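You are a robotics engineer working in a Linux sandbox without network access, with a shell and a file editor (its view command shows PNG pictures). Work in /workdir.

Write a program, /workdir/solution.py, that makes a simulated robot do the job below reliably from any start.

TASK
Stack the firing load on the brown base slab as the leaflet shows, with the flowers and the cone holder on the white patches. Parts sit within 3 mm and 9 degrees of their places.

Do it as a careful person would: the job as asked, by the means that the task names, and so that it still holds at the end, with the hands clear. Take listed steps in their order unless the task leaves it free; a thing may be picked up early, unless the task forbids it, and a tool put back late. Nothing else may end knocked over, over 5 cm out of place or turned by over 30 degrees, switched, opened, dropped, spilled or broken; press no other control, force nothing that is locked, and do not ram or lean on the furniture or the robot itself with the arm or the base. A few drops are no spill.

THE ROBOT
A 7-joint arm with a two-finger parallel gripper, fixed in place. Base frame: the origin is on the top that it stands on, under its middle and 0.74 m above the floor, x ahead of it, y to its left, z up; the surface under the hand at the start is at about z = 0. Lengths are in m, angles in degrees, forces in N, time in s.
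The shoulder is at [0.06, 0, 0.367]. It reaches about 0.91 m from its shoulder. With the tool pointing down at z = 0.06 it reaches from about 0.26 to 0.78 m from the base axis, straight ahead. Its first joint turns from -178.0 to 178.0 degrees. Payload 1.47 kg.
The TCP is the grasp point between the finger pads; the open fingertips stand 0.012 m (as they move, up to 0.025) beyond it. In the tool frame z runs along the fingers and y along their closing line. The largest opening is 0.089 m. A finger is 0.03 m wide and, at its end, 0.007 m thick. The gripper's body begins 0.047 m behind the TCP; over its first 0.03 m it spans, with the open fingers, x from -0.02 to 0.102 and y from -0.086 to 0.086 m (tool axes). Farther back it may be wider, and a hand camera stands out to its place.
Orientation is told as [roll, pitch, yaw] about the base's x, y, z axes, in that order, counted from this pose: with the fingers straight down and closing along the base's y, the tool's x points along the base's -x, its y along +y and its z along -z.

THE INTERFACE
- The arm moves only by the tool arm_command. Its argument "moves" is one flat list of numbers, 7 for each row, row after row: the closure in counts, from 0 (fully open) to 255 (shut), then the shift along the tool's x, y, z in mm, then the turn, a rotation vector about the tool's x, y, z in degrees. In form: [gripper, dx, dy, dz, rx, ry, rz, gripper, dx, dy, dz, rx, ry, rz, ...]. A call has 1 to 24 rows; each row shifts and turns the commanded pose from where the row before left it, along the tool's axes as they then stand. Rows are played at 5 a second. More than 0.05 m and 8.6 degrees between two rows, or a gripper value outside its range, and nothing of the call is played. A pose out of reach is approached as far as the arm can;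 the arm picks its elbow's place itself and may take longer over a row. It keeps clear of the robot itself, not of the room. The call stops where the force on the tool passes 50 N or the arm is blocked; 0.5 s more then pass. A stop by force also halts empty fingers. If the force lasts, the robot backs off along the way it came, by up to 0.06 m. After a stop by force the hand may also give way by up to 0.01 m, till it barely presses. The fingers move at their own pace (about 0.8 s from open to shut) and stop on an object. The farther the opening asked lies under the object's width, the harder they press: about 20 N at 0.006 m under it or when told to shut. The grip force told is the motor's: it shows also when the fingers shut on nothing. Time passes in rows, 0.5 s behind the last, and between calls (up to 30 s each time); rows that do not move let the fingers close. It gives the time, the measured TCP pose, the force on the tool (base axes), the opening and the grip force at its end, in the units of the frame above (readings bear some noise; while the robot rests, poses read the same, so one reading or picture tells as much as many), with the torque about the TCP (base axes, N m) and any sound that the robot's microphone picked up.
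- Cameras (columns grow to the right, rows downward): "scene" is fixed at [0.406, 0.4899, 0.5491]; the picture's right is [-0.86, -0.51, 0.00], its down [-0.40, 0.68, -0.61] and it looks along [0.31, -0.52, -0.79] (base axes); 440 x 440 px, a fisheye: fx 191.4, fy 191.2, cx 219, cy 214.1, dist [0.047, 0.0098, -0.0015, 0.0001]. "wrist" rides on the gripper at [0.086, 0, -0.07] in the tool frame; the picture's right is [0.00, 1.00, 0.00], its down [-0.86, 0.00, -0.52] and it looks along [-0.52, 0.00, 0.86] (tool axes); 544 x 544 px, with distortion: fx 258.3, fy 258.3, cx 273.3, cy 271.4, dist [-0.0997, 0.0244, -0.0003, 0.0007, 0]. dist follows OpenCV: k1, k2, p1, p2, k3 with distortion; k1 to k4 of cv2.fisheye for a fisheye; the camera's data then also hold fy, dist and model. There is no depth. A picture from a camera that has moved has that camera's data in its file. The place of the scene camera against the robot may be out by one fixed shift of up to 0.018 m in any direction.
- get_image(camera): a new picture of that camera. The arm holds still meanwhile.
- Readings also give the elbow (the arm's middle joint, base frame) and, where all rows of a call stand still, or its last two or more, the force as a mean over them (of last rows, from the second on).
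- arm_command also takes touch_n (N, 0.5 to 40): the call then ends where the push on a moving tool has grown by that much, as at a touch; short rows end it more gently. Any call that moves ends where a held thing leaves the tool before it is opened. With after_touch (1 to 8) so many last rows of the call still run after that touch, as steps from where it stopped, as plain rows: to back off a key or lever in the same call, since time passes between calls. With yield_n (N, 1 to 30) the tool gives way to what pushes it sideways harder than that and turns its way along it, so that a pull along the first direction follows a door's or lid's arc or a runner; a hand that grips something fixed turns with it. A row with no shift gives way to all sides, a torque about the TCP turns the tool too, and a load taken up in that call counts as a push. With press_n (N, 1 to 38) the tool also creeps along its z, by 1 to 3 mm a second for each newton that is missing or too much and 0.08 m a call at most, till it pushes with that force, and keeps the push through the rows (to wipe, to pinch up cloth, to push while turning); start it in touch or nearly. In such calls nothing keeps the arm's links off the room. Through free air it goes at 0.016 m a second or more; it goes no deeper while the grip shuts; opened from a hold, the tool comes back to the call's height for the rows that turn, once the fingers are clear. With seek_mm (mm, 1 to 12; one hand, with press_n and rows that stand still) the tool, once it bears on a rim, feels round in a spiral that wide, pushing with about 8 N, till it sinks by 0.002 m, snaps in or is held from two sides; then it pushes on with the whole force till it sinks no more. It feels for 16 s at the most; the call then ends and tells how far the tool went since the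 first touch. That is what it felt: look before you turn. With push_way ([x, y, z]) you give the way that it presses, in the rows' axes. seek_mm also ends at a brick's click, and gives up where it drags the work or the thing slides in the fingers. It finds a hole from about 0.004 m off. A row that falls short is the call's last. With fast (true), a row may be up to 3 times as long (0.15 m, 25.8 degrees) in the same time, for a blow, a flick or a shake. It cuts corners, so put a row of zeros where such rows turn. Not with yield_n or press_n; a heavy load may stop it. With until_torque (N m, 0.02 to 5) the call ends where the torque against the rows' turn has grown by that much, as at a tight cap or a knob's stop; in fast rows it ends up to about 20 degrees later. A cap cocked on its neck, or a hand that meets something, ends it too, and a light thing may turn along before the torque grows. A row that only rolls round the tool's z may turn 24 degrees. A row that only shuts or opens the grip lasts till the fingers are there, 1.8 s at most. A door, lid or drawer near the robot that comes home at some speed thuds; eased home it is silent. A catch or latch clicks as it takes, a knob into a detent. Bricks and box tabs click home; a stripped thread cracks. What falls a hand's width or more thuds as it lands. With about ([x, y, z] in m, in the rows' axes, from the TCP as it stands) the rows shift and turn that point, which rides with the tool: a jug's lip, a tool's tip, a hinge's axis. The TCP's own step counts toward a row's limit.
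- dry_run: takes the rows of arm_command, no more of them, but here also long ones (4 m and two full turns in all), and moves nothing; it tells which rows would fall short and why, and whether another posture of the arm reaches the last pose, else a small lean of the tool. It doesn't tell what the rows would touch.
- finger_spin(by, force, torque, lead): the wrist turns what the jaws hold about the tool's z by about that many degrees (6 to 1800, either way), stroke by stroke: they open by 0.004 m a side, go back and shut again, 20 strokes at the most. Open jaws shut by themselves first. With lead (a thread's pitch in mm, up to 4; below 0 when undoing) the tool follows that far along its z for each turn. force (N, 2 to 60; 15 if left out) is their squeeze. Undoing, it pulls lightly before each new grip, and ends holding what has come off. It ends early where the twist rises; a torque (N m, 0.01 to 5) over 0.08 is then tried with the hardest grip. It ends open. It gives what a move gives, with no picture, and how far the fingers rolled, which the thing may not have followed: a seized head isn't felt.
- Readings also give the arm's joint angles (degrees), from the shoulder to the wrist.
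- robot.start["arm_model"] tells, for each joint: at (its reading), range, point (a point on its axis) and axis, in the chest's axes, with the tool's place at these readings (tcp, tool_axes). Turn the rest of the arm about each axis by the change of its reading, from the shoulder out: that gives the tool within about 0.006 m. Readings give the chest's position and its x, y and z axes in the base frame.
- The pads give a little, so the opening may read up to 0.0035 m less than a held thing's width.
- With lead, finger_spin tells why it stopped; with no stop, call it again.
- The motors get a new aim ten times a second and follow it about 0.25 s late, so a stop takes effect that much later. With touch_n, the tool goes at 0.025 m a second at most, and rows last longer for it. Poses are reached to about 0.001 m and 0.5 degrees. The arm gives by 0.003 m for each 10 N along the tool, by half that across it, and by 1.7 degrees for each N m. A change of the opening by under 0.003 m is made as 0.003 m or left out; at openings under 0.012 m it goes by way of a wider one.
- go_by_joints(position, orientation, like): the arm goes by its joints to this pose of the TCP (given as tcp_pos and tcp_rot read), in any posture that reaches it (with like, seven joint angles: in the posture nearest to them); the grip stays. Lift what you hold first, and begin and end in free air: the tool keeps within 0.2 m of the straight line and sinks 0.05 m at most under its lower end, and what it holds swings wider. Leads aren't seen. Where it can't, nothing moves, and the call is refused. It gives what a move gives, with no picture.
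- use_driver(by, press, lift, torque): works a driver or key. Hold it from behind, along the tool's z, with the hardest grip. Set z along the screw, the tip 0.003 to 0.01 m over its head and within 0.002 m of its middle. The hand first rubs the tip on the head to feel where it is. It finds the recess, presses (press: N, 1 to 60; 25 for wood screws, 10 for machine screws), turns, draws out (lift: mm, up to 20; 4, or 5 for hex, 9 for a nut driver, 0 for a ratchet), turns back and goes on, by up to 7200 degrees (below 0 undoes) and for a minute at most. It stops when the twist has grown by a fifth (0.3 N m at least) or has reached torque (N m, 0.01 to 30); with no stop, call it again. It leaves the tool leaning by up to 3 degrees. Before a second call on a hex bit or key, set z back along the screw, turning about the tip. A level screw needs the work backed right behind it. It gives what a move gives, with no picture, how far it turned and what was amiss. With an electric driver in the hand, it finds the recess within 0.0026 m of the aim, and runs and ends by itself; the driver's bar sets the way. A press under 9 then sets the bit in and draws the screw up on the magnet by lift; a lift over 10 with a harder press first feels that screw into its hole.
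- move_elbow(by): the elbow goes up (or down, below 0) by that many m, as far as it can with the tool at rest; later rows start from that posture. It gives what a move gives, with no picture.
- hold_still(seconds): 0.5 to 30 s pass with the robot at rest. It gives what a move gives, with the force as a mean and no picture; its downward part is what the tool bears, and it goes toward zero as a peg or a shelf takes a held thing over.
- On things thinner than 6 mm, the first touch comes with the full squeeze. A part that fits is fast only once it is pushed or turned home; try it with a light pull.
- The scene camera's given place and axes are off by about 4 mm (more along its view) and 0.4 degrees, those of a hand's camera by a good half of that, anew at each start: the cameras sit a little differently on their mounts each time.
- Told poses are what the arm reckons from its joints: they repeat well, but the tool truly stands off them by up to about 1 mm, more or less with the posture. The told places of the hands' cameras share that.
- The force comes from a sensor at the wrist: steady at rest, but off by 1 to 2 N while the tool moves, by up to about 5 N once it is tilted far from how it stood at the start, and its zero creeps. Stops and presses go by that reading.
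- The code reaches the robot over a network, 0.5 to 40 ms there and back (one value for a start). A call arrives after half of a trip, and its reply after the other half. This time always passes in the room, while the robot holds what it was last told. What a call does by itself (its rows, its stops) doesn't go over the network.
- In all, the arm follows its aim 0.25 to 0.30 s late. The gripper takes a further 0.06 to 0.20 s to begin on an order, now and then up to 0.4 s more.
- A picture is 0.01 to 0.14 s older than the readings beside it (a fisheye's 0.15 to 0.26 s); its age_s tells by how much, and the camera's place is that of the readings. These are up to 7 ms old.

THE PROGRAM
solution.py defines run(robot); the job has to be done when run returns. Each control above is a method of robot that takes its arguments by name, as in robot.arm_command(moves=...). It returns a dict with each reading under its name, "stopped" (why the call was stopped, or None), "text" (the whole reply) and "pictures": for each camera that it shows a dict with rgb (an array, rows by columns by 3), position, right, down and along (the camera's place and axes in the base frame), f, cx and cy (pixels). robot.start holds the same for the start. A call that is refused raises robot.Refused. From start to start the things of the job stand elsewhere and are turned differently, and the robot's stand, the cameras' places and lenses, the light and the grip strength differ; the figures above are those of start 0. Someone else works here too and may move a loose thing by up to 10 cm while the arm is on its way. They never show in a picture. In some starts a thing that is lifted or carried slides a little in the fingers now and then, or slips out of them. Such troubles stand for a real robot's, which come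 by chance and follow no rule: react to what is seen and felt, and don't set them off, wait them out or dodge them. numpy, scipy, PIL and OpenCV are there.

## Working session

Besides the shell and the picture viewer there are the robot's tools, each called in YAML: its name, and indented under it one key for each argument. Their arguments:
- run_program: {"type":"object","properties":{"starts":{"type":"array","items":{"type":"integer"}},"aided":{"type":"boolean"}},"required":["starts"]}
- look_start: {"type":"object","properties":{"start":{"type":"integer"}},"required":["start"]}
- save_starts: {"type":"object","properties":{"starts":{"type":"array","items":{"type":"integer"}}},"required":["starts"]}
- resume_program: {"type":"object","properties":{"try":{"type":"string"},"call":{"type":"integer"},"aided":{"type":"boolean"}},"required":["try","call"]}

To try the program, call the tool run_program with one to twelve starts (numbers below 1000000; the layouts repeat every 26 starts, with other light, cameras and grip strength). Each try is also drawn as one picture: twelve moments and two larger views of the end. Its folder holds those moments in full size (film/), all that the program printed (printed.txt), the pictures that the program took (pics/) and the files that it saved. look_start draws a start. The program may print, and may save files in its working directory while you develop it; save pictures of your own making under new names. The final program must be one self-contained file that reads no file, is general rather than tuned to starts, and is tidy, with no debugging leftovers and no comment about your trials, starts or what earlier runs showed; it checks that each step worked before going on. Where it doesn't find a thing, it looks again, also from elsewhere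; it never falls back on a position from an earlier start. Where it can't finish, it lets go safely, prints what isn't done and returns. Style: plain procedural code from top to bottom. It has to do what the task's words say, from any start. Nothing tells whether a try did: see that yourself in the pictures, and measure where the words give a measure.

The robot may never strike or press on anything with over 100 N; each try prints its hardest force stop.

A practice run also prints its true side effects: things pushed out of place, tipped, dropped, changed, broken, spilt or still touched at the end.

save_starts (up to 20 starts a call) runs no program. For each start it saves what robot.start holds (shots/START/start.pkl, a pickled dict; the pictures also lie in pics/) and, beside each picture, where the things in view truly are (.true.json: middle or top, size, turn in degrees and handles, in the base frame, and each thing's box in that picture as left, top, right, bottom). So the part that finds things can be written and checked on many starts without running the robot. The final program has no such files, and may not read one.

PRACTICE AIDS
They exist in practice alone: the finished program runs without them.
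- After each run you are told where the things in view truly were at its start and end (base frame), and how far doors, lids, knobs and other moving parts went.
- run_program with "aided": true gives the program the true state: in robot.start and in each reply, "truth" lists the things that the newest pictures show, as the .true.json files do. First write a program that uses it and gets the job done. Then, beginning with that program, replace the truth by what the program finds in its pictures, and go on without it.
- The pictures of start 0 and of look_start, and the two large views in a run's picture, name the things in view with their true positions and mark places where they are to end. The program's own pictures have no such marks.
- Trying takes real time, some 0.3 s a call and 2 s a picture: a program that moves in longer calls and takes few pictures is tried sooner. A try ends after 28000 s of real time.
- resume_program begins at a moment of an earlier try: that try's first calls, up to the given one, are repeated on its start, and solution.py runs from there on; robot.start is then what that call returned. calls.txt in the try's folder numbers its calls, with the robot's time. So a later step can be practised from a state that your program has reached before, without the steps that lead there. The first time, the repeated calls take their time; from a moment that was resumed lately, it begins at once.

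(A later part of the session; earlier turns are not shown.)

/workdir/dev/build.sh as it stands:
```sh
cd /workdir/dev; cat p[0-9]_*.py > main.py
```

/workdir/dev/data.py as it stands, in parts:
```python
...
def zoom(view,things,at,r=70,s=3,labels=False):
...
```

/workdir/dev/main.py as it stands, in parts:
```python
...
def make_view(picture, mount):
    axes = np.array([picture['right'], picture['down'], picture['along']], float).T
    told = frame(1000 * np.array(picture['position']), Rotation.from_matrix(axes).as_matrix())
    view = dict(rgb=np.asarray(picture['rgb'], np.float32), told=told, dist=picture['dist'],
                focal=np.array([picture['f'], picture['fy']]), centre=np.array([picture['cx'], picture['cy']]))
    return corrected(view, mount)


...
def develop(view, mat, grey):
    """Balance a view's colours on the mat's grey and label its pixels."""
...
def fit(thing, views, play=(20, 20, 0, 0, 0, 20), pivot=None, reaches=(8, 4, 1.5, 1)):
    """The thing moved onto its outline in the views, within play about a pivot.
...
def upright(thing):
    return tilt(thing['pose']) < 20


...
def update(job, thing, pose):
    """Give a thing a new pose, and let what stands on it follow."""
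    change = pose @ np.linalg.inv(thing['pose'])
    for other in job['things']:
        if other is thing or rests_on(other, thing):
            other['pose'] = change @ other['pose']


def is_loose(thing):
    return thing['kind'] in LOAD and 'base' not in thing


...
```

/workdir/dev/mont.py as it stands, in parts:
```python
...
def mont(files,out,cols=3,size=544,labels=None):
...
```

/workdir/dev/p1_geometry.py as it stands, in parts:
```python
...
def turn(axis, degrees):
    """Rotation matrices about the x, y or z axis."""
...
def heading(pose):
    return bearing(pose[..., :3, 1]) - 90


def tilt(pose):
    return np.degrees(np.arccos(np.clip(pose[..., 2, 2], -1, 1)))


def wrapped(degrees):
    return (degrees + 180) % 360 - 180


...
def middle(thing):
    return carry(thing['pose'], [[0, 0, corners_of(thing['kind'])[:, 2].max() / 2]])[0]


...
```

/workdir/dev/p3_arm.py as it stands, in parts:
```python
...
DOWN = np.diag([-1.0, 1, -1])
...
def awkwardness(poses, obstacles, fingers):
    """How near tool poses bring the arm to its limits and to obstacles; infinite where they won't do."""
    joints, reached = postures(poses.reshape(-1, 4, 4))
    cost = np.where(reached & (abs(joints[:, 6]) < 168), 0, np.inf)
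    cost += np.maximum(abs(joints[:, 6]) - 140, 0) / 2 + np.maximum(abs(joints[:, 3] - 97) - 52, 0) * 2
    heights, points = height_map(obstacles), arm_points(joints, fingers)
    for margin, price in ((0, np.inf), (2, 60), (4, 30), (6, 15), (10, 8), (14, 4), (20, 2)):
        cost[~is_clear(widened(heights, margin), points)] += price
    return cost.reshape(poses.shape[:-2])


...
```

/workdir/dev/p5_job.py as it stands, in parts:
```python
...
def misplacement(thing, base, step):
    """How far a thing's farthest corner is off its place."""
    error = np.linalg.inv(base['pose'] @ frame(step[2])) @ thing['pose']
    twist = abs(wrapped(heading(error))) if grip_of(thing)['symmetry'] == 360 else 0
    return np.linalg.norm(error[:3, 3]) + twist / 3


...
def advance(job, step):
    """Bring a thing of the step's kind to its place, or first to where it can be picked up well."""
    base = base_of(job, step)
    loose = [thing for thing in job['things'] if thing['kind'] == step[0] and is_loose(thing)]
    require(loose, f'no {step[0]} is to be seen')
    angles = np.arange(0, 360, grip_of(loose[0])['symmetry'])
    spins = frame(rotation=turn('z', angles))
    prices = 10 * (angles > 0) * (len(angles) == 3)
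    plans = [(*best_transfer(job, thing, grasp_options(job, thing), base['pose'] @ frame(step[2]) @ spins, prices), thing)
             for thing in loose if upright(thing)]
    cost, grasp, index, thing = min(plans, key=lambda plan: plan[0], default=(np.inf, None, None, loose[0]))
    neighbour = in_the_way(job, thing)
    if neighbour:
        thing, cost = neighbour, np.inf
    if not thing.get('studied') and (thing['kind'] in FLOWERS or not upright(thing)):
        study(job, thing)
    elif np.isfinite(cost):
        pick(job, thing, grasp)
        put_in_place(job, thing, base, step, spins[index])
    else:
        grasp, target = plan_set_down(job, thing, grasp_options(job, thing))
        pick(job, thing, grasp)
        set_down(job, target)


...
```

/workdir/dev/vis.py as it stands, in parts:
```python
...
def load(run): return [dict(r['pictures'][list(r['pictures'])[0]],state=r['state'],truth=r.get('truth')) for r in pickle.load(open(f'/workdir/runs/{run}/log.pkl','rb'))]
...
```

```bash
cd /workdir; python - <<'E'
p='dev/p3_arm.py'; s=open(p).read()
s=s.replace("np.maximum(abs(joints[:, 3] - 97) - 52, 0) * 2","np.maximum(abs(joints[:, 3] - 101) - 56, 0) * 2")
open(p,'w').write(s)
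p='dev/p5_job.py'; s=open(p).read()
s=s.replace('''    cost, grasp, index, thing = min(plans, key=lambda plan: plan[0], default=(np.inf, None, None, loose[0]))
''','''    # The harder board goes first, while the load is still low; of the props, the easiest.
    plans = sorted((plan for plan in plans if np.isfinite(plan[0])), key=lambda plan: plan[0], reverse=step[0] == 'board')
    cost, grasp, index, thing = plans[0] if plans else (np.inf, None, None, loose[0])
''')
open(p,'w').write(s)
E
sh dev/build.sh; cat > dev/wrap.py <<'E'
import sys,time,pickle,traceback; sys.path.insert(0,'/workdir/dev')
import numpy as np, main as m
np.set_printoptions(precision=1,suppress=True,linewidth=200)
LOG=dict(fits=[],n=0,calls=0,truth={}); J={}
class Proxy:
    def __init__(s,r): s.r=r; s.start=r.start; s.Refused=r.Refused
    def __getattr__(s,k):
        def f(**kw):
            LOG['calls']+=1
            try: out=getattr(s.r,k)(**kw)
            except s.r.Refused as e: say('REFUSED',k,e,np.array(kw.get('like',0))); raise
            if k=='get_image': LOG['n']+=1; LOG['truth'][LOG['n']]=out.get('truth')
            else:
                J['clock']=out['clock']
                if out['stopped'] and 'as much as was asked' not in out['stopped']: say('STOP',k,out['stopped'][:200])
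                elif 'out of reach' in out['text']: say('OUT OF REACH',out['text'][-160:])
            return out
        return f
def say(*a):
    s=' '.join(str(x) for x in a); open('trace.txt','a').write(f"[{LOG['calls']} p{LOG['n']} {J.get('clock',0):.0f}s] {s}\n")
def wrap(name,before=None,after=None):
    f=getattr(m,name)
    def g(*a,**k):
        b=before(*a,**k) if before else None
        r=f(*a,**k)
        if after: after(r,b,*a,**k)
        return r
    setattr(m,name,g)
def snapped(v,b,job): v['n']=LOG['n']; J['job']=job; LOG.update(mount=job['mount'],grey=job['grey'],mat=job.get('mat'))
wrap('snap',after=snapped)
def keep(tag,t,views): LOG['fits'].append((tag,{k:t[k] for k in ('kind','pose','sunk','support') if k in t},[v['n'] for v in views]))
def refitted(r,b,thing,views,*a,**k):
    keep('refit',r,views); say(' refit',thing['kind'],f"s{r['support']:.2f}",m.middle(r)-m.middle(thing),f"{m.wrapped(m.heading(r['pose'])-m.heading(thing['pose'])):.1f}")
wrap('refit',after=refitted)
def measured(r,g,job,view):
    t=job['held']; a=job['tool']@np.linalg.inv(g); b=job['tool']@np.linalg.inv(t['grasp']); R=m.turn('z',m.heading(job['tool']))
    f=m.fit(dict(t,pose=b),[view],np.full(6,1e-3),reaches=(1,)); keep('hand',f,[view])
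    say(' hand',t['kind'],f"s{f['support']:.2f}",(b[:3,3]-a[:3,3])@R,m.Rotation.from_matrix(b[:3,:3]@a[:3,:3].T).as_rotvec(degrees=True)@R,f"w{job['width']:.1f}")
wrap('measure_grasp',before=lambda job,view:job['held']['grasp'],after=measured)
wrap('lower',after=lambda r,b,job,goal,force:say(f' lower gap {r:.1f}',(job['tool']-goal)[:2,3],job['stopped'] is not None))
def picking(job,t,g):
    T=t['pose']@g; say('PICK',t['kind'],m.middle(t),f"yaw {m.heading(T):.0f} pitch {-np.degrees(np.arcsin(T[2,0])):.0f}",'' if m.upright(t) else 'lying')
wrap('pick',before=picking,after=lambda r,b,job,t,g:say(f" width {job['width']:.1f} q4 {job['joints'][3]:.0f}"))
wrap('put_in_place',after=lambda r,b,job,t,base,step,spin:say(' placed' if 'base' in t else ' AGAIN',f"{m.misplacement(t,base,step):.1f}"))
wrap('set_down',before=lambda job,T:say(' SET DOWN',T[:3,3],f'tilt {m.tilt(T):.0f}'))
wrap('survey',after=lambda r,b,job:say('survey',', '.join(f"{t['kind']}{'' if m.upright(t) else ' L'} {t['support']:.2f}" for t in job['things'] if m.is_loose(t) and (t['support']<0.6 or not m.upright(t))),len(job['things'])))
wrap('study',after=lambda r,b,job,t:say('study',t['kind'],f"s{t['support']:.2f} tilt {m.tilt(t['pose']):.0f}",m.middle(t)))
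wrap('measure_mount',after=lambda r,b,job,s:say('mount',np.round(job['mount'],2).tolist()))
m.print=lambda *a:(say('##',*a),print(*a))
def run(robot):
    t0=time.time()
    try: m.run(Proxy(robot))
    except Exception: say(traceback.format_exc()); print(traceback.format_exc()[-600:])
    job=J['job']; LOG['things']=[{k:t[k] for k in ('kind','pose','step') if k in t} for t in job['things']]
    pickle.dump(LOG,open('log.pkl','wb')); print('calls',LOG['calls'],'pics',LOG['n'],f'{time.time()-t0:.0f}s')
E
cat > solution.py <<'E'
import sys; sys.path.insert(0,'/workdir/dev')
from wrap import run
E
ls runs/009_start0/pics | head -4; cat runs/009_start0/pics/001_wrist.json; df -h /workdir | tail -1
```

```text
287_wrist.json
287_wrist.png
297_wrist.json
297_wrist.png
/dev/vda        252G  2.0G   80G   3% /cat: runs/009_start0/pics/001_wrist.json: No such file or directory
```

run_program:
  starts: [0]
  aided: true

```text
start 0: the program ran to its end; ended at 574 s after 449 calls; force stops 0; side effects: none; picture: runs/012_start0/film.png
truly, at the start (base frame, m): kiln base slab middle [0.562, -0.016, 0.026], turned -43.0 degrees; tall kiln prop middle [0.482, -0.117, 0.056], turned -102.0 degrees; tall kiln prop middle [0.348, 0.187, 0.056], turned 81.0 degrees; tall kiln prop middle [0.295, 0.234, 0.056], turned -99.0 degrees; kiln shelf board middle [0.791, -0.1, 0.029], turned 135.0 degrees; short kiln prop middle [0.282, 0.081, 0.047], turned -109.0 degrees; short kiln prop middle [0.387, 0.404, 0.047], turned -93.0 degrees; short kiln prop middle [0.259, 0.141, 0.047], turned -28.0 degrees; kiln shelf board middle [0.674, -0.217, 0.029], turned 135.0 degrees; unfired rose middle [0.389, 0.227, 0.03], turned 135.0 degrees; unfired dahlia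 middle [0.308, 0.326, 0.028], turned 4.0 degrees; unfired peony middle [0.577, 0.199, 0.03], turned -107.0 degrees; cone holder middle [0.633, 0.096, 0.02], turned 135.0 degrees; green firing cone middle [0.408, 0.324, 0.041], turned 135.0 degrees; white firing cone middle [0.507, 0.225, 0.041], turned 135.0 degrees; blue firing cone middle [0.458, 0.274, 0.041], turned 135.0 degrees
truly, at the end (base frame, m): kiln base slab middle [0.562, -0.016, 0.026], turned -43.0 degrees; tall kiln prop middle [0.478, -0.002, 0.074], turned 77.0 degrees; tall kiln prop middle [0.597, 0.021, 0.074], turned -97.0 degrees; kiln shelf board middle [0.563, -0.016, 0.105], turned -43.0 degrees; short kiln prop middle [0.597, 0.02, 0.144], turned 96.0 degrees; short kiln prop middle [0.479, -0.002, 0.144], turned 152.0 degrees; kiln shelf board middle [0.564, -0.016, 0.166], turned -43.0 degrees; unfired rose middle [0.621, -0.034, 0.048], turned 0.0 degrees; unfired dahlia middle [0.535, 0.035, 0.125], turned 169.0 degrees; unfired peony middle [0.614, -0.04, 0.127], turned -180.0 degrees; cone holder middle [0.538, -0.054, 0.038], turned -43.0 degrees; blue firing cone middle [0.56, -0.074, 0.063], turned -43.0 degrees; kiln ware board middle [0.555, 0.018, 0.012], turned 135.0 degrees; firing load leaflet middle [0.373, -0.206, 0.133], turned 135.0 degrees
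calls 449 pics 67 910s
```

```bash
cd /workdir; cat runs/012_start0/trace.txt | sed -E 's/^\[[0-9]+ (p[0-9]+) [0-9]+s\]/\1/' | tr '\n' '|' | sed -E 's/\|p[0-9]+  /; /g; s/\|/\n/g; s/  +/ /g'; ls runs/012_start0/pics | head -4; cat runs/012_start0/pics/$(ls runs/012_start0/pics | head -1); tail -4 runs/012_start0/printed.txt
```

```text
p9 survey 19
p13 mount [-0.26, -1.81, -4.21, -0.14, 0.19, 0.16]
p16 study rose s0.80 tilt 0 [389.2 226.5 30. ]
p16 PICK rose [389.2 226.5 30. ] yaw -149 pitch -0 ; refit rose s0.89 [-0.7 0. 0. ] 0.0; width 40.5 q4 143; hand rose s0.96 [ 0.3 -0.5 0. ] [ 0. -0. 0.] w39.9; refit slab s0.62 [-0.5 -0.5 0. ] -0.2; lower gap -0.1 [0.6 0.8] True; refit rose s1.00 [-0.2 0.6 0. ] 0.0; refit slab s0.64 [0.1 0.8 0. ] -0.1; placed 0.2
p19 PICK holder [630.4 94.9 19.5] yaw -45 pitch -0 ; refit holder s0.94 [2.5 1.9 0. ] -0.0; width 26.0 q4 100; hand holder s0.76 [ 0.6 0.2 -0.7] [ 0. -1.9 -0. ] w26.0; refit slab s0.41 [ 0.4 -1. 0. ] 0.2; lower gap 0.5 [-0.2 -0.2] True; refit holder s0.90 [ 1.6 -0.8 0. ] -0.2; refit slab s0.54 [1.6 0.1 0. ] -0.0; placed 0.9
p22 PICK green cone [407.7 324.5 41. ] yaw -104 pitch -0 ; refit green cone s0.96 [2.1 0.8 0. ] -1.5; width 13.6 q4 126; hand green cone s0.74 [-0.1 0.1 -2. ] [-0. 0.4 -0. ] w13.6; refit holder s0.93 [-1. -0.2 0. ] -0.0; lower gap 9.2 [ 0.3 -0.7] True; lower gap 10.3 [0.4 0.3] True; lower gap -0.6 [0.5 0.4] True; refit green cone s0.92 [ 1.5 -3.3 0. ] -0.8; refit holder s0.32 [ 0.5 -1.6 0. ] -0.4; placed 2.0
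p25 PICK white cone [506.6 225.8 41. ] yaw -46 pitch -0 ; refit white cone s0.91 [1.4 0.7 0. ] 0.6; width 13.6 q4 121; hand white cone s0.35 [ 0.5 -0. -2.3] [-0. -1. -0.] w13.6; refit holder s0.61 [ 2.2 -1.7 0. ] 0.4; lower gap 0.7 [-0.5 0.2] True; refit white cone s0.86 [ 1.3 -1.1 0. ] -0.1; refit holder s0.42 [ 1.3 -0.9 0. ] 0.3; placed 0.2
p28 PICK blue cone [457. 275.2 41. ] yaw -44 pitch -0 ; refit blue cone s0.92 [1.8 0.8 0. ] -1.4; width 13.6 q4 126; hand blue cone s0.57 [0.1 0. 0.2] [ 0. -0.2 -0. ] w13.6; refit holder s0.35 [-1. -0.1 0. ] 0.1; lower gap 0.1 [0.8 0.1] True; refit blue cone s0.98 [ 2.2 -1. -0. ] -1.1; refit holder s0.20 [ 1.7 -0.5 0. ] -0.2; placed 0.7
p31 PICK tall prop [345.5 186.1 56. ] yaw -225 pitch -0 ; refit tall prop s0.78 [ 2.9 -0.3 0. ] 0.0; width 24.8 q4 156; hand tall prop s0.55 [0.7 0.2 1. ] [ 0. -1.1 -0. ] w24.8; refit slab s0.49 [-1.8 -0.8 0. ] -0.3; lower gap 1.6 [0.1 0.8] True; lower gap 1.6 [0.2 0. ] True; refit tall prop s0.89 [0.3 1.8 0. ] 0.0; refit slab s0.44 [0.5 1.1 0. ] 0.1; placed 0.7
p34 PICK tall prop [ 479.6 -116.3 56. ] yaw -222 pitch -0 ; refit tall prop s0.85 [ 2.5 -0.5 0. ] 0.0; width 24.8 q4 136; hand tall prop s0.53 [1.7 0.3 1.2] [-0. -1.6 0. ] w24.8; refit slab s0.39 [ 0.3 -0.2 0. ] 0.5; lower gap 1.4 [0.4 0.6] True; refit tall prop s0.84 [-0.6 1.2 0. ] 0.0; refit slab s0.52 [ 0. -0.2 0. ] -0.1; placed 1.4
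p37 PICK tall prop [292.4 233.6 56. ] yaw -218 pitch -0 ; refit tall prop s0.85 [ 3. -0.9 0. ] 0.0; width 25.2 q4 158; hand tall prop s0.40 [1.4 0.4 1.3] [-0. -1.3 0. ] w25.2; refit slab s0.30 [-0.3 1.4 0. ] -0.3; lower gap 1.8 [ 0.5 -0.4] True; lower gap 1.5 [ 0.4 -0.1] True; refit tall prop s0.81 [ 1.3 -0.6 0. ] 0.0; refit slab s0.48 [ 0.3 -0.6 0. ] 0.1; placed 0.9
p40 PICK board [787.7 -99.5 28.5] yaw -45 pitch 12 ; refit board s0.58 [2.3 0.5 0. ] -0.2; width 24.5 q4 55; hand board s0.49 [-0.5 0.5 -0.4] [-0. -4.6 0. ] w24.5; lower gap 1.7 [ 0.2 -0.6] True; lower gap 1.7 [0.1 0.3] True; refit board s0.49 [ 0.9 -0.1 0. ] 0.2; refit slab s0.13 [-0.1 -0.7 0. ] 0.1; placed 1.3
p46 study dahlia s0.89 tilt 0 [307.1 326.3 27.5]
p46 PICK dahlia [307.1 326.3 27.5] yaw -208 pitch -0 ; refit dahlia s0.93 [-0. -0.2 0. ] 0.0; width 48.8 q4 141; hand dahlia s0.97 [ 1.1 0.2 -0. ] [0. 0. 0.] w48.8; refit board s0.38 [-1.2 0.4 0. ] -0.2; lower gap 0.4 [ 0.9 -0.1] True; refit dahlia s1.00 [ 0.3 -0.1 0. ] 0.0; refit board s0.50 [ 0.5 -0.2 0. ] 0.2; placed 0.3
p52 study peony s0.84 tilt 0 [577.1 200.2 30. ]
p52 PICK peony [577.1 200.2 30. ] yaw -226 pitch -0 ; refit peony s0.58 [-1.3 -1.1 0. ] 0.0; width 39.3 q4 108; hand peony s0.72 [ 0.4 -0.3 0. ] [-0. -0. -0.] w39.3; refit board s0.49 [-0.1 -0.2 0. ] -0.3; lower gap 1.1 [ 0.3 -0.3] True; refit peony s0.68 [0.4 0. 0. ] 0.0; refit board s0.48 [0.2 0.1 0. ] 0.0; placed 0.3
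p55 PICK short prop [384.1 403.1 47. ] yaw -233 pitch -0 ; refit short prop s0.87 [ 2.7 -0.1 0. ] 0.0; width 24.8 q4 117; hand short prop s0.51 [1.3 0.8 2.1] [-0. -2.3 0. ] w24.5; refit board s0.42 [-0.9 1.3 0. ] -0.2; lower gap 2.4 [ 0.2 -0.3] True; lower gap 2.4 [0.1 0.2] True; refit short prop s0.37 [ 1.1 -1.4 0. ] 0.0; refit board s0.29 [ 1.1 -0.6 0. ] -0.1; placed 0.8
p58 PICK short prop [256.7 141.1 47. ] yaw -164 pitch 18 ; refit short prop s0.84 [ 2.2 -0. 0. ] 0.0; width 24.0 q4 159; hand short prop s0.46 [-0.1 0. -2.1] [-0. 0.2 -0. ] w24.0; refit board s0.37 [-0.5 -0.6 0. ] 0.4; lower gap 0.3 [0.7 0.4] True; refit short prop s0.33 [0.6 0. 0. ] 0.0; refit board s0.35 [0.4 0.1 0. ] 0.1; placed 0.2
p61 PICK short prop [280. 81.3 47. ] yaw -188 pitch 24 ; refit short prop s0.64 [ 2.7 -0.1 0. ] 0.0; width 24.5 q4 156; hand short prop s0.69 [0.7 0.1 0.4] [-0. -0.7 -0. ] w24.5; refit board s0.36 [-1.1 0.2 0. ] -0.1; lower gap 0.5 [0.5 0.4] True; refit short prop s0.70 [ 0.1 -0.1 0. ] 0.0; refit board s0.41 [ 0.7 -0.3 0. ] 0.1; placed 0.7
p64 PICK board [ 671.7 -215.4 28.5] yaw -225 pitch -0 ; refit board s0.56 [ 3.2 -1.3 0. ] -0.5; width 24.0 q4 77; hand board s0.55 [-0.8 -0.6 1.6] [0. 0.1 0. ] w24.0; lower gap 1.4 [0.2 0.1] True; refit board s0.47 [0.9 0.4 0. ] -0.3; refit board s0.13 [0.7 0.9 0. ] -0.1; placed 0.6
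000_scene.json
000_scene.png
000_wrist.json
000_wrist.png
{"position": [0.406, 0.4899, 0.5491], "right": [-0.8614, -0.5079, 0.0], "down": [-0.4036, 0.6844, -0.6072], "along": [0.3084, -0.5231, -0.7945], "f": 191.4, "cx": 219.0, "cy": 214.1, "fy": 191.2, "dist": [0.047, 0.0098, -0.0015, 0.0001], "model": "fisheye", "age_s": 0.178}calls 449 pics 67 910s
```

View /workdir/runs/012_start0/film.png

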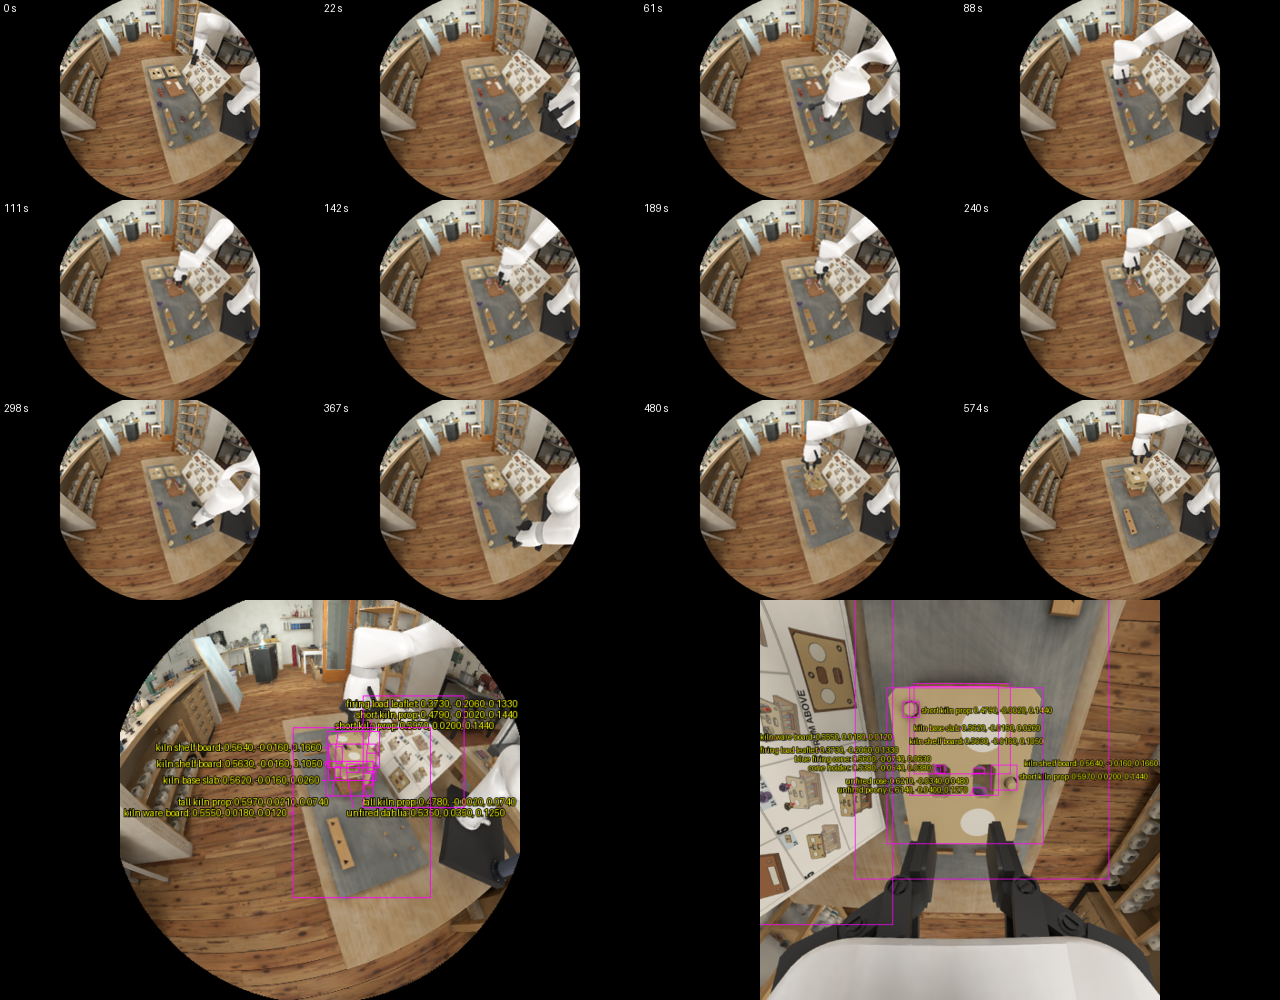

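```bash
cd /workdir; cat > dev/runlog.py <<'E'
import sys,json,glob;sys.path.insert(0,'/workdir/dev')
from data import *
import main as m
def open_run(name):
    d=glob.glob(f'/workdir/runs/{name}*')[0]; L=pickle.load(open(d+'/log.pkl','rb')); L['dir']=d
    L['files']=[f for f in sorted(glob.glob(d+'/pics/*_wrist.png'),key=lambda f:int(f.split('/')[-1].split('_')[0])) if '/000_' not in f]; return L
def view(L,n,mount=None):
    f=L['files'][n-1]; p=json.load(open(f[:-3]+'json')); p['rgb']=cv2.imread(f)[...,::-1].copy()
    v=m.develop(m.make_view(p,L['mount'] if mount is None else mount),L['mat'],L['grey']); v['n']=n; return v
def show(L,sel,r=80,s=2,cols=5,labels=False,out='/tmp/o.png'):
    ims=[];lab=[]
    for tag,t,ns in L['fits']:
        for n in ns:
            if sel(tag,t,n):
                v=view(L,n); big=t['kind'] in m.FLAT
                for lb in ((False,True) if labels else (False,)):
                    ims.append(cv2.resize(zoom(v,[(t,t['pose'])],v['pose'][:3,3]+100*v['pose'][:3,2],270,1,lb),(2*r*s,)*2,interpolation=cv2.INTER_AREA) if big else zoom(v,[(t,t['pose'])],m.middle(t),r,s,lb)); lab.append(f"{n} {tag} {t['support']:.2f}")
    mont(ims,out,cols,0,lab)
E
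cat > /tmp/a.py <<'E'
import sys;sys.path.insert(0,'/workdir/dev')
from runlog import *
L=open_run('012'); print(len(L['files']),L['n'])
for n in range(20,33):
    print(n,[(t['name'][:5],(np.array(t['centre'])*1000).round().tolist(),t['yaw'],t['tilt']) for t in L['truth'][n] if 'cone' in t['name'] and t['centre'][1]<0.05])
for n in (41,42,43,66): print(n,[(t['centre'],t['yaw'],t['tilt']) for t in L['truth'][n] if 'shelf' in t['name']])
show(L,lambda tag,t,n: 22<=n<=31 and n not in(23,26,29) and t['kind']!='slab',70,2,5)
E
python /tmp/a.py
```

```text
67 67
20 []
21 [('cone ', [532.0, -47.0, 68.0], -43.0, 0)]
22 [('cone ', [534.0, -49.0, 38.0], -43.0, 0)]
23 [('cone ', [534.0, -49.0, 38.0], -43.0, 0)]
24 [('cone ', [534.0, -48.0, 38.0], -43.0, 0), ('green', [513.0, -30.0, 103.0], -43.0, 1)]
25 [('cone ', [536.0, -52.0, 38.0], -43.0, 0), ('green', [514.0, -32.0, 63.0], -43.0, 0)]
26 [('cone ', [536.0, -52.0, 38.0], -43.0, 0), ('green', [514.0, -32.0, 63.0], -43.0, 0)]
27 [('cone ', [536.0, -52.0, 38.0], -43.0, 0), ('white', [535.0, -51.0, 101.0], -43.0, 1)]
28 [('cone ', [537.0, -53.0, 38.0], -43.0, 0), ('green', [515.0, -33.0, 63.0], -43.0, 0), ('white', [537.0, -53.0, 63.0], -43.0, 0)]
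29 [('cone ', [537.0, -53.0, 38.0], -43.0, 0)]
30 [('cone ', [537.0, -53.0, 38.0], -43.0, 0), ('blue ', [560.0, -73.0, 104.0], -43.0, 0)]
31 [('cone ', [538.0, -54.0, 38.0], -43.0, 0), ('green', [516.0, -34.0, 63.0], -43.0, 0), ('white', [538.0, -54.0, 63.0], -43.0, 0), ('blue ', [560.0, -74.0, 63.0], -43.0, 0)]
32 [('cone ', [538.0, -54.0, 38.0], -43.0, 0)]
41 [([0.791, -0.1, 0.029], 135.0, 0), ([0.674, -0.217, 0.029], 135.0, 0)]
42 [([0.562, -0.016, 0.15], -42.0, 5), ([0.674, -0.217, 0.029], 135.0, 0)]
43 [([0.563, -0.015, 0.105], -43.0, 0), ([0.674, -0.217, 0.029], 135.0, 0)]
66 [([0.563, -0.016, 0.105], -43.0, 0), ([0.562, -0.017, 0.214], -43.0, 0)]
```

```bash
cd /workdir; ls; ls dev runs; wc -l dev/*.py; cat dev/p1_geometry.py
```

```text
dev
pics
runs
shots
solution.py
start0
dev:
__pycache__
build.sh
cal.pkl
data.py
kin.py
lib.py
main.py
mont.py
p1_geometry.py
p2_vision.py
p3_arm.py
p4_look.py
p5_job.py
runlog.py
short.sh
t_plan.py
t_sight.py
t_why.py
vis.py
wrap.py

runs:
003_start1
004_start0
005_start0
005_start10
006_start0
007_start0
008_start0
009_start0
010_start1
010_start2
010_start3
011_start0
011_start11
011_start14
011_start17
011_start20
011_start22
011_start25
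011_start4
011_start5
011_start6
011_start8
011_start9
012_start0
    70 dev/data.py
    43 dev/kin.py
    60 dev/lib.py
  1157 dev/main.py
    15 dev/mont.py
   196 dev/p1_geometry.py
   357 dev/p2_vision.py
   176 dev/p3_arm.py
   104 dev/p4_look.py
   324 dev/p5_job.py
    18 dev/runlog.py
    23 dev/t_plan.py
    14 dev/t_sight.py
    17 dev/t_why.py
    60 dev/vis.py
    55 dev/wrap.py
  2689 total
"""Stack the kiln firing load on the base slab, as the leaflet shows.

Lengths are in mm and angles in degrees; poses are 4 x 4 matrices in the base frame.
Every thing is modelled as a few convex pieces, which serve to find it in the wrist
camera's pictures and to keep the hand clear of it.
"""
import cv2
import numpy as np
from scipy.ndimage import gaussian_filter1d
from scipy.spatial import ConvexHull
from scipy.spatial.transform import Rotation


# ------------------------------------------------------------------ poses

def turn(axis, degrees):
    """Rotation matrices about the x, y or z axis."""
    i, j = {'x': (1, 2), 'y': (2, 0), 'z': (0, 1)}[axis]
    angles = np.radians(degrees)
    rotation = np.zeros(angles.shape + (3, 3)) + np.eye(3)
    rotation[..., i, i] = rotation[..., j, j] = np.cos(angles)
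    rotation[..., j, i], rotation[..., i, j] = np.sin(angles), -np.sin(angles)
    return rotation


def frame(place=(0, 0, 0), rotation=np.eye(3)):
    pose = np.zeros(np.broadcast_shapes(np.shape(place)[:-1], rotation.shape[:-2]) + (4, 4))
    pose[..., :3, :3], pose[..., :3, 3], pose[..., 3, 3] = rotation, place, 1
    return pose


def nudge(change):
    """The pose made of a shift and a rotation vector."""
    return frame(change[:3], Rotation.from_rotvec(np.radians(change[3:6])).as_matrix())


def raised(pose, height):
    return frame((0, 0, height)) @ pose


def carry(pose, points):
    return np.asarray(points) @ pose[..., :3, :3].swapaxes(-1, -2) + pose[..., None, :3, 3]


def bearing(way):
    return np.degrees(np.arctan2(way[..., 1], way[..., 0]))


def heading(pose):
    return bearing(pose[..., :3, 1]) - 90


def tilt(pose):
    return np.degrees(np.arccos(np.clip(pose[..., 2, 2], -1, 1)))


def wrapped(degrees):
    return (degrees + 180) % 360 - 180


def grid(*axes):
    return np.stack(np.meshgrid(*axes, indexing='ij'), -1).reshape(-1, len(axes)).astype(float)


# ------------------------------------------------------------------ the things

def ring(radius, z, x=0, y=0, corners=20):
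    angles = np.radians(90 + np.arange(corners) * 360 / corners)
    return np.c_[x + radius * np.cos(angles), y + radius * np.sin(angles), np.full(corners, z)]


def rod(radius, low, high, x=0, y=0):
    return np.r_[ring(radius, low, x, y), ring(radius, high, x, y)]


def block(length, width, low, high, x=0, y=0):
    return grid([x - length / 2, x + length / 2], [y - width / 2, y + width / 2], [low, high])


def piece(colour, corners, slack=0):
    """A convex piece; slack is how far its true outline may stray from these corners."""
    flat = np.ptp(corners[:, 2]) == 0
    return dict(colour=colour, corners=corners, slack=slack, flat=flat,
                faces=None if flat else ConvexHull(corners).equations)


def prop_shape(height):
    return [piece('clay', rod(12.5, 0, height)), piece('clay', rod(5.2, height - 1, height + 18))]


def flower_shape(colour, radius, height):
    head = np.r_[ring(8, 15), ring(radius, 23), ring(0.7 * radius, height - 3), ring(5, height)]
    return [piece(colour, rod(16, 0, 13.3)), piece(colour, head, slack=3)]


def cone_shape(colour):
    levels = [ring(radius, z, corners=3) for radius, z in ((9.3, 0), (9.3, 25.5), (2.5, 58))]
    return [piece(colour, np.vstack(levels))]


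def bulk(*solids):
    """Pieces that the hand must keep clear of, but that are not looked for in pictures."""
    return [piece(None, corners) for corners in solids]


PINS = [(0, 50), (-72, -48), (72, -48)]
SOCKETS = [(-29, -2.2), (0, -2.2), (29, -2.2)]
RACK = [(180, -114.5, 12), (250, -114.5, 12), (320, -114.5, 12)]
RAILS = [(-250, -83, 24), (-250, 83, 24)]
LEAFLET_LEAN = turn('x', -27)
SHAPES = {
    'robot': bulk(block(274, 350, 0, 100, y=41), rod(65, 0, 420, x=60)),
    'mat': [piece('grey', block(840, 330, 0, 12))] + bulk(
        block(182, 40, 0, 20, 250, -113),
        *[block(12, 112, 0, 24, x, y) for x in (-294, -206) for y in (-83, 83)],
        *[rod(6, 0, 22, x, y) for x in (180, 265, 350) for y in (49, 123)]),
    'leaflet': [piece('white', block(420, 2, 0, 297) @ LEAFLET_LEAN.T)] + bulk(
        *[block(426, 195 - y, 0, 2 * y + 15, y=(195 + y) / 2 - 2) for y in range(0, 130, 5)]),
    'slab': [piece('brown', block(190, 140, 0, 18)),
             piece('white', block(93.3, 33.3, 18, 18, y=-42.5)), piece('white', ring(20.6, 18, 55, 28))]
            + bulk(*[rod(5.5, 18, 27, *pin) for pin in PINS]),
    'board': [piece('clay', np.r_[block(180, 118, 0, 9), block(164, 134, 0, 9)]),
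              piece('white', ring(20.6, 9, -54.3, 18.4)), piece('white', ring(20.6, 9, 54.3, 18.4))],
    'holder': [piece('red', block(86, 26, 0, 15))] + [piece('red', ring(10.1, 15, *at, 3)) for at in SOCKETS],
    'tall prop': prop_shape(70),
    'short prop': prop_shape(52),
    'rose': flower_shape('pink', 20, 36),
    'dahlia': flower_shape('olive', 22, 31),
    'peony': flower_shape('purple', 20.5, 36),
    'green cone': cone_shape('green'),
    'white cone': cone_shape('white'),
    'blue cone': cone_shape('blue'),
}
FLOWERS = ('rose', 'dahlia', 'peony')
FLAT = ('mat', 'slab', 'board')
LOAD = ['board'] * 2 + ['tall prop', 'short prop'] * 3 + ['holder', 'green cone', 'white cone', 'blue cone', *FLOWERS]
RAIL = 12
RACK_DEPTH, SOCKET_DEPTH = 8, 11


def family(kind):
    return 'flower' if kind in FLOWERS else kind.split()[-1]


def corners_of(kind):
    return np.vstack([part['corners'] for part in SHAPES[kind]])


def showing(thing):
    """The pieces of a thing that are not sunk in a socket."""
    if not thing.get('sunk'):
        return SHAPES[thing['kind']]
    return [dict(part, corners=np.maximum(part['corners'], (-np.inf, -np.inf, thing['sunk'])))
            for part in SHAPES[thing['kind']]]


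def middle(thing):
    return carry(thing['pose'], [[0, 0, corners_of(thing['kind'])[:, 2].max() / 2]])[0]


# ------------------------------------------------------------------ the map of heights

CELL, MAP_CORNER, MAP_SIZE = 2, np.array([-300, -1000]), (1000, 700)


def paint(image, cells, value):
    cv2.fillConvexPoly(image, cv2.convexHull(np.round(16 * cells).astype(np.int32)), value, shift=4)


def lookup(image, pixels):
    columns = np.clip(pixels[..., 0] + 0.5, 0, image.shape[1] - 1).astype(int)
    rows = np.clip(pixels[..., 1] + 0.5, 0, image.shape[0] - 1).astype(int)
    return image[rows, columns]


def painted_heights(solids):
    heights = np.zeros(MAP_SIZE, np.int16)
    for corners in sorted(solids, key=lambda corners: corners[:, 2].max()):
        paint(heights, (corners[:, :2] - MAP_CORNER) / CELL, round(corners[:, 2].max()))
    return heights


def height_map(things):
    """How high these things reach; the leaning leaflet counts by the steps behind its face."""
    return painted_heights([carry(thing['pose'], part['corners']) for thing in things
                            for part in SHAPES[thing['kind']][thing['kind'] == 'leaflet':]])


def ground_map(things):
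    """The heights of the tops that something can stand on."""
    return painted_heights([carry(thing['pose'], SHAPES[thing['kind']][0]['corners'])
                            for thing in things if thing['kind'] in FLAT])


def height_at(heights, points):
    return lookup(heights, (points[..., :2] - MAP_CORNER) / CELL)
```

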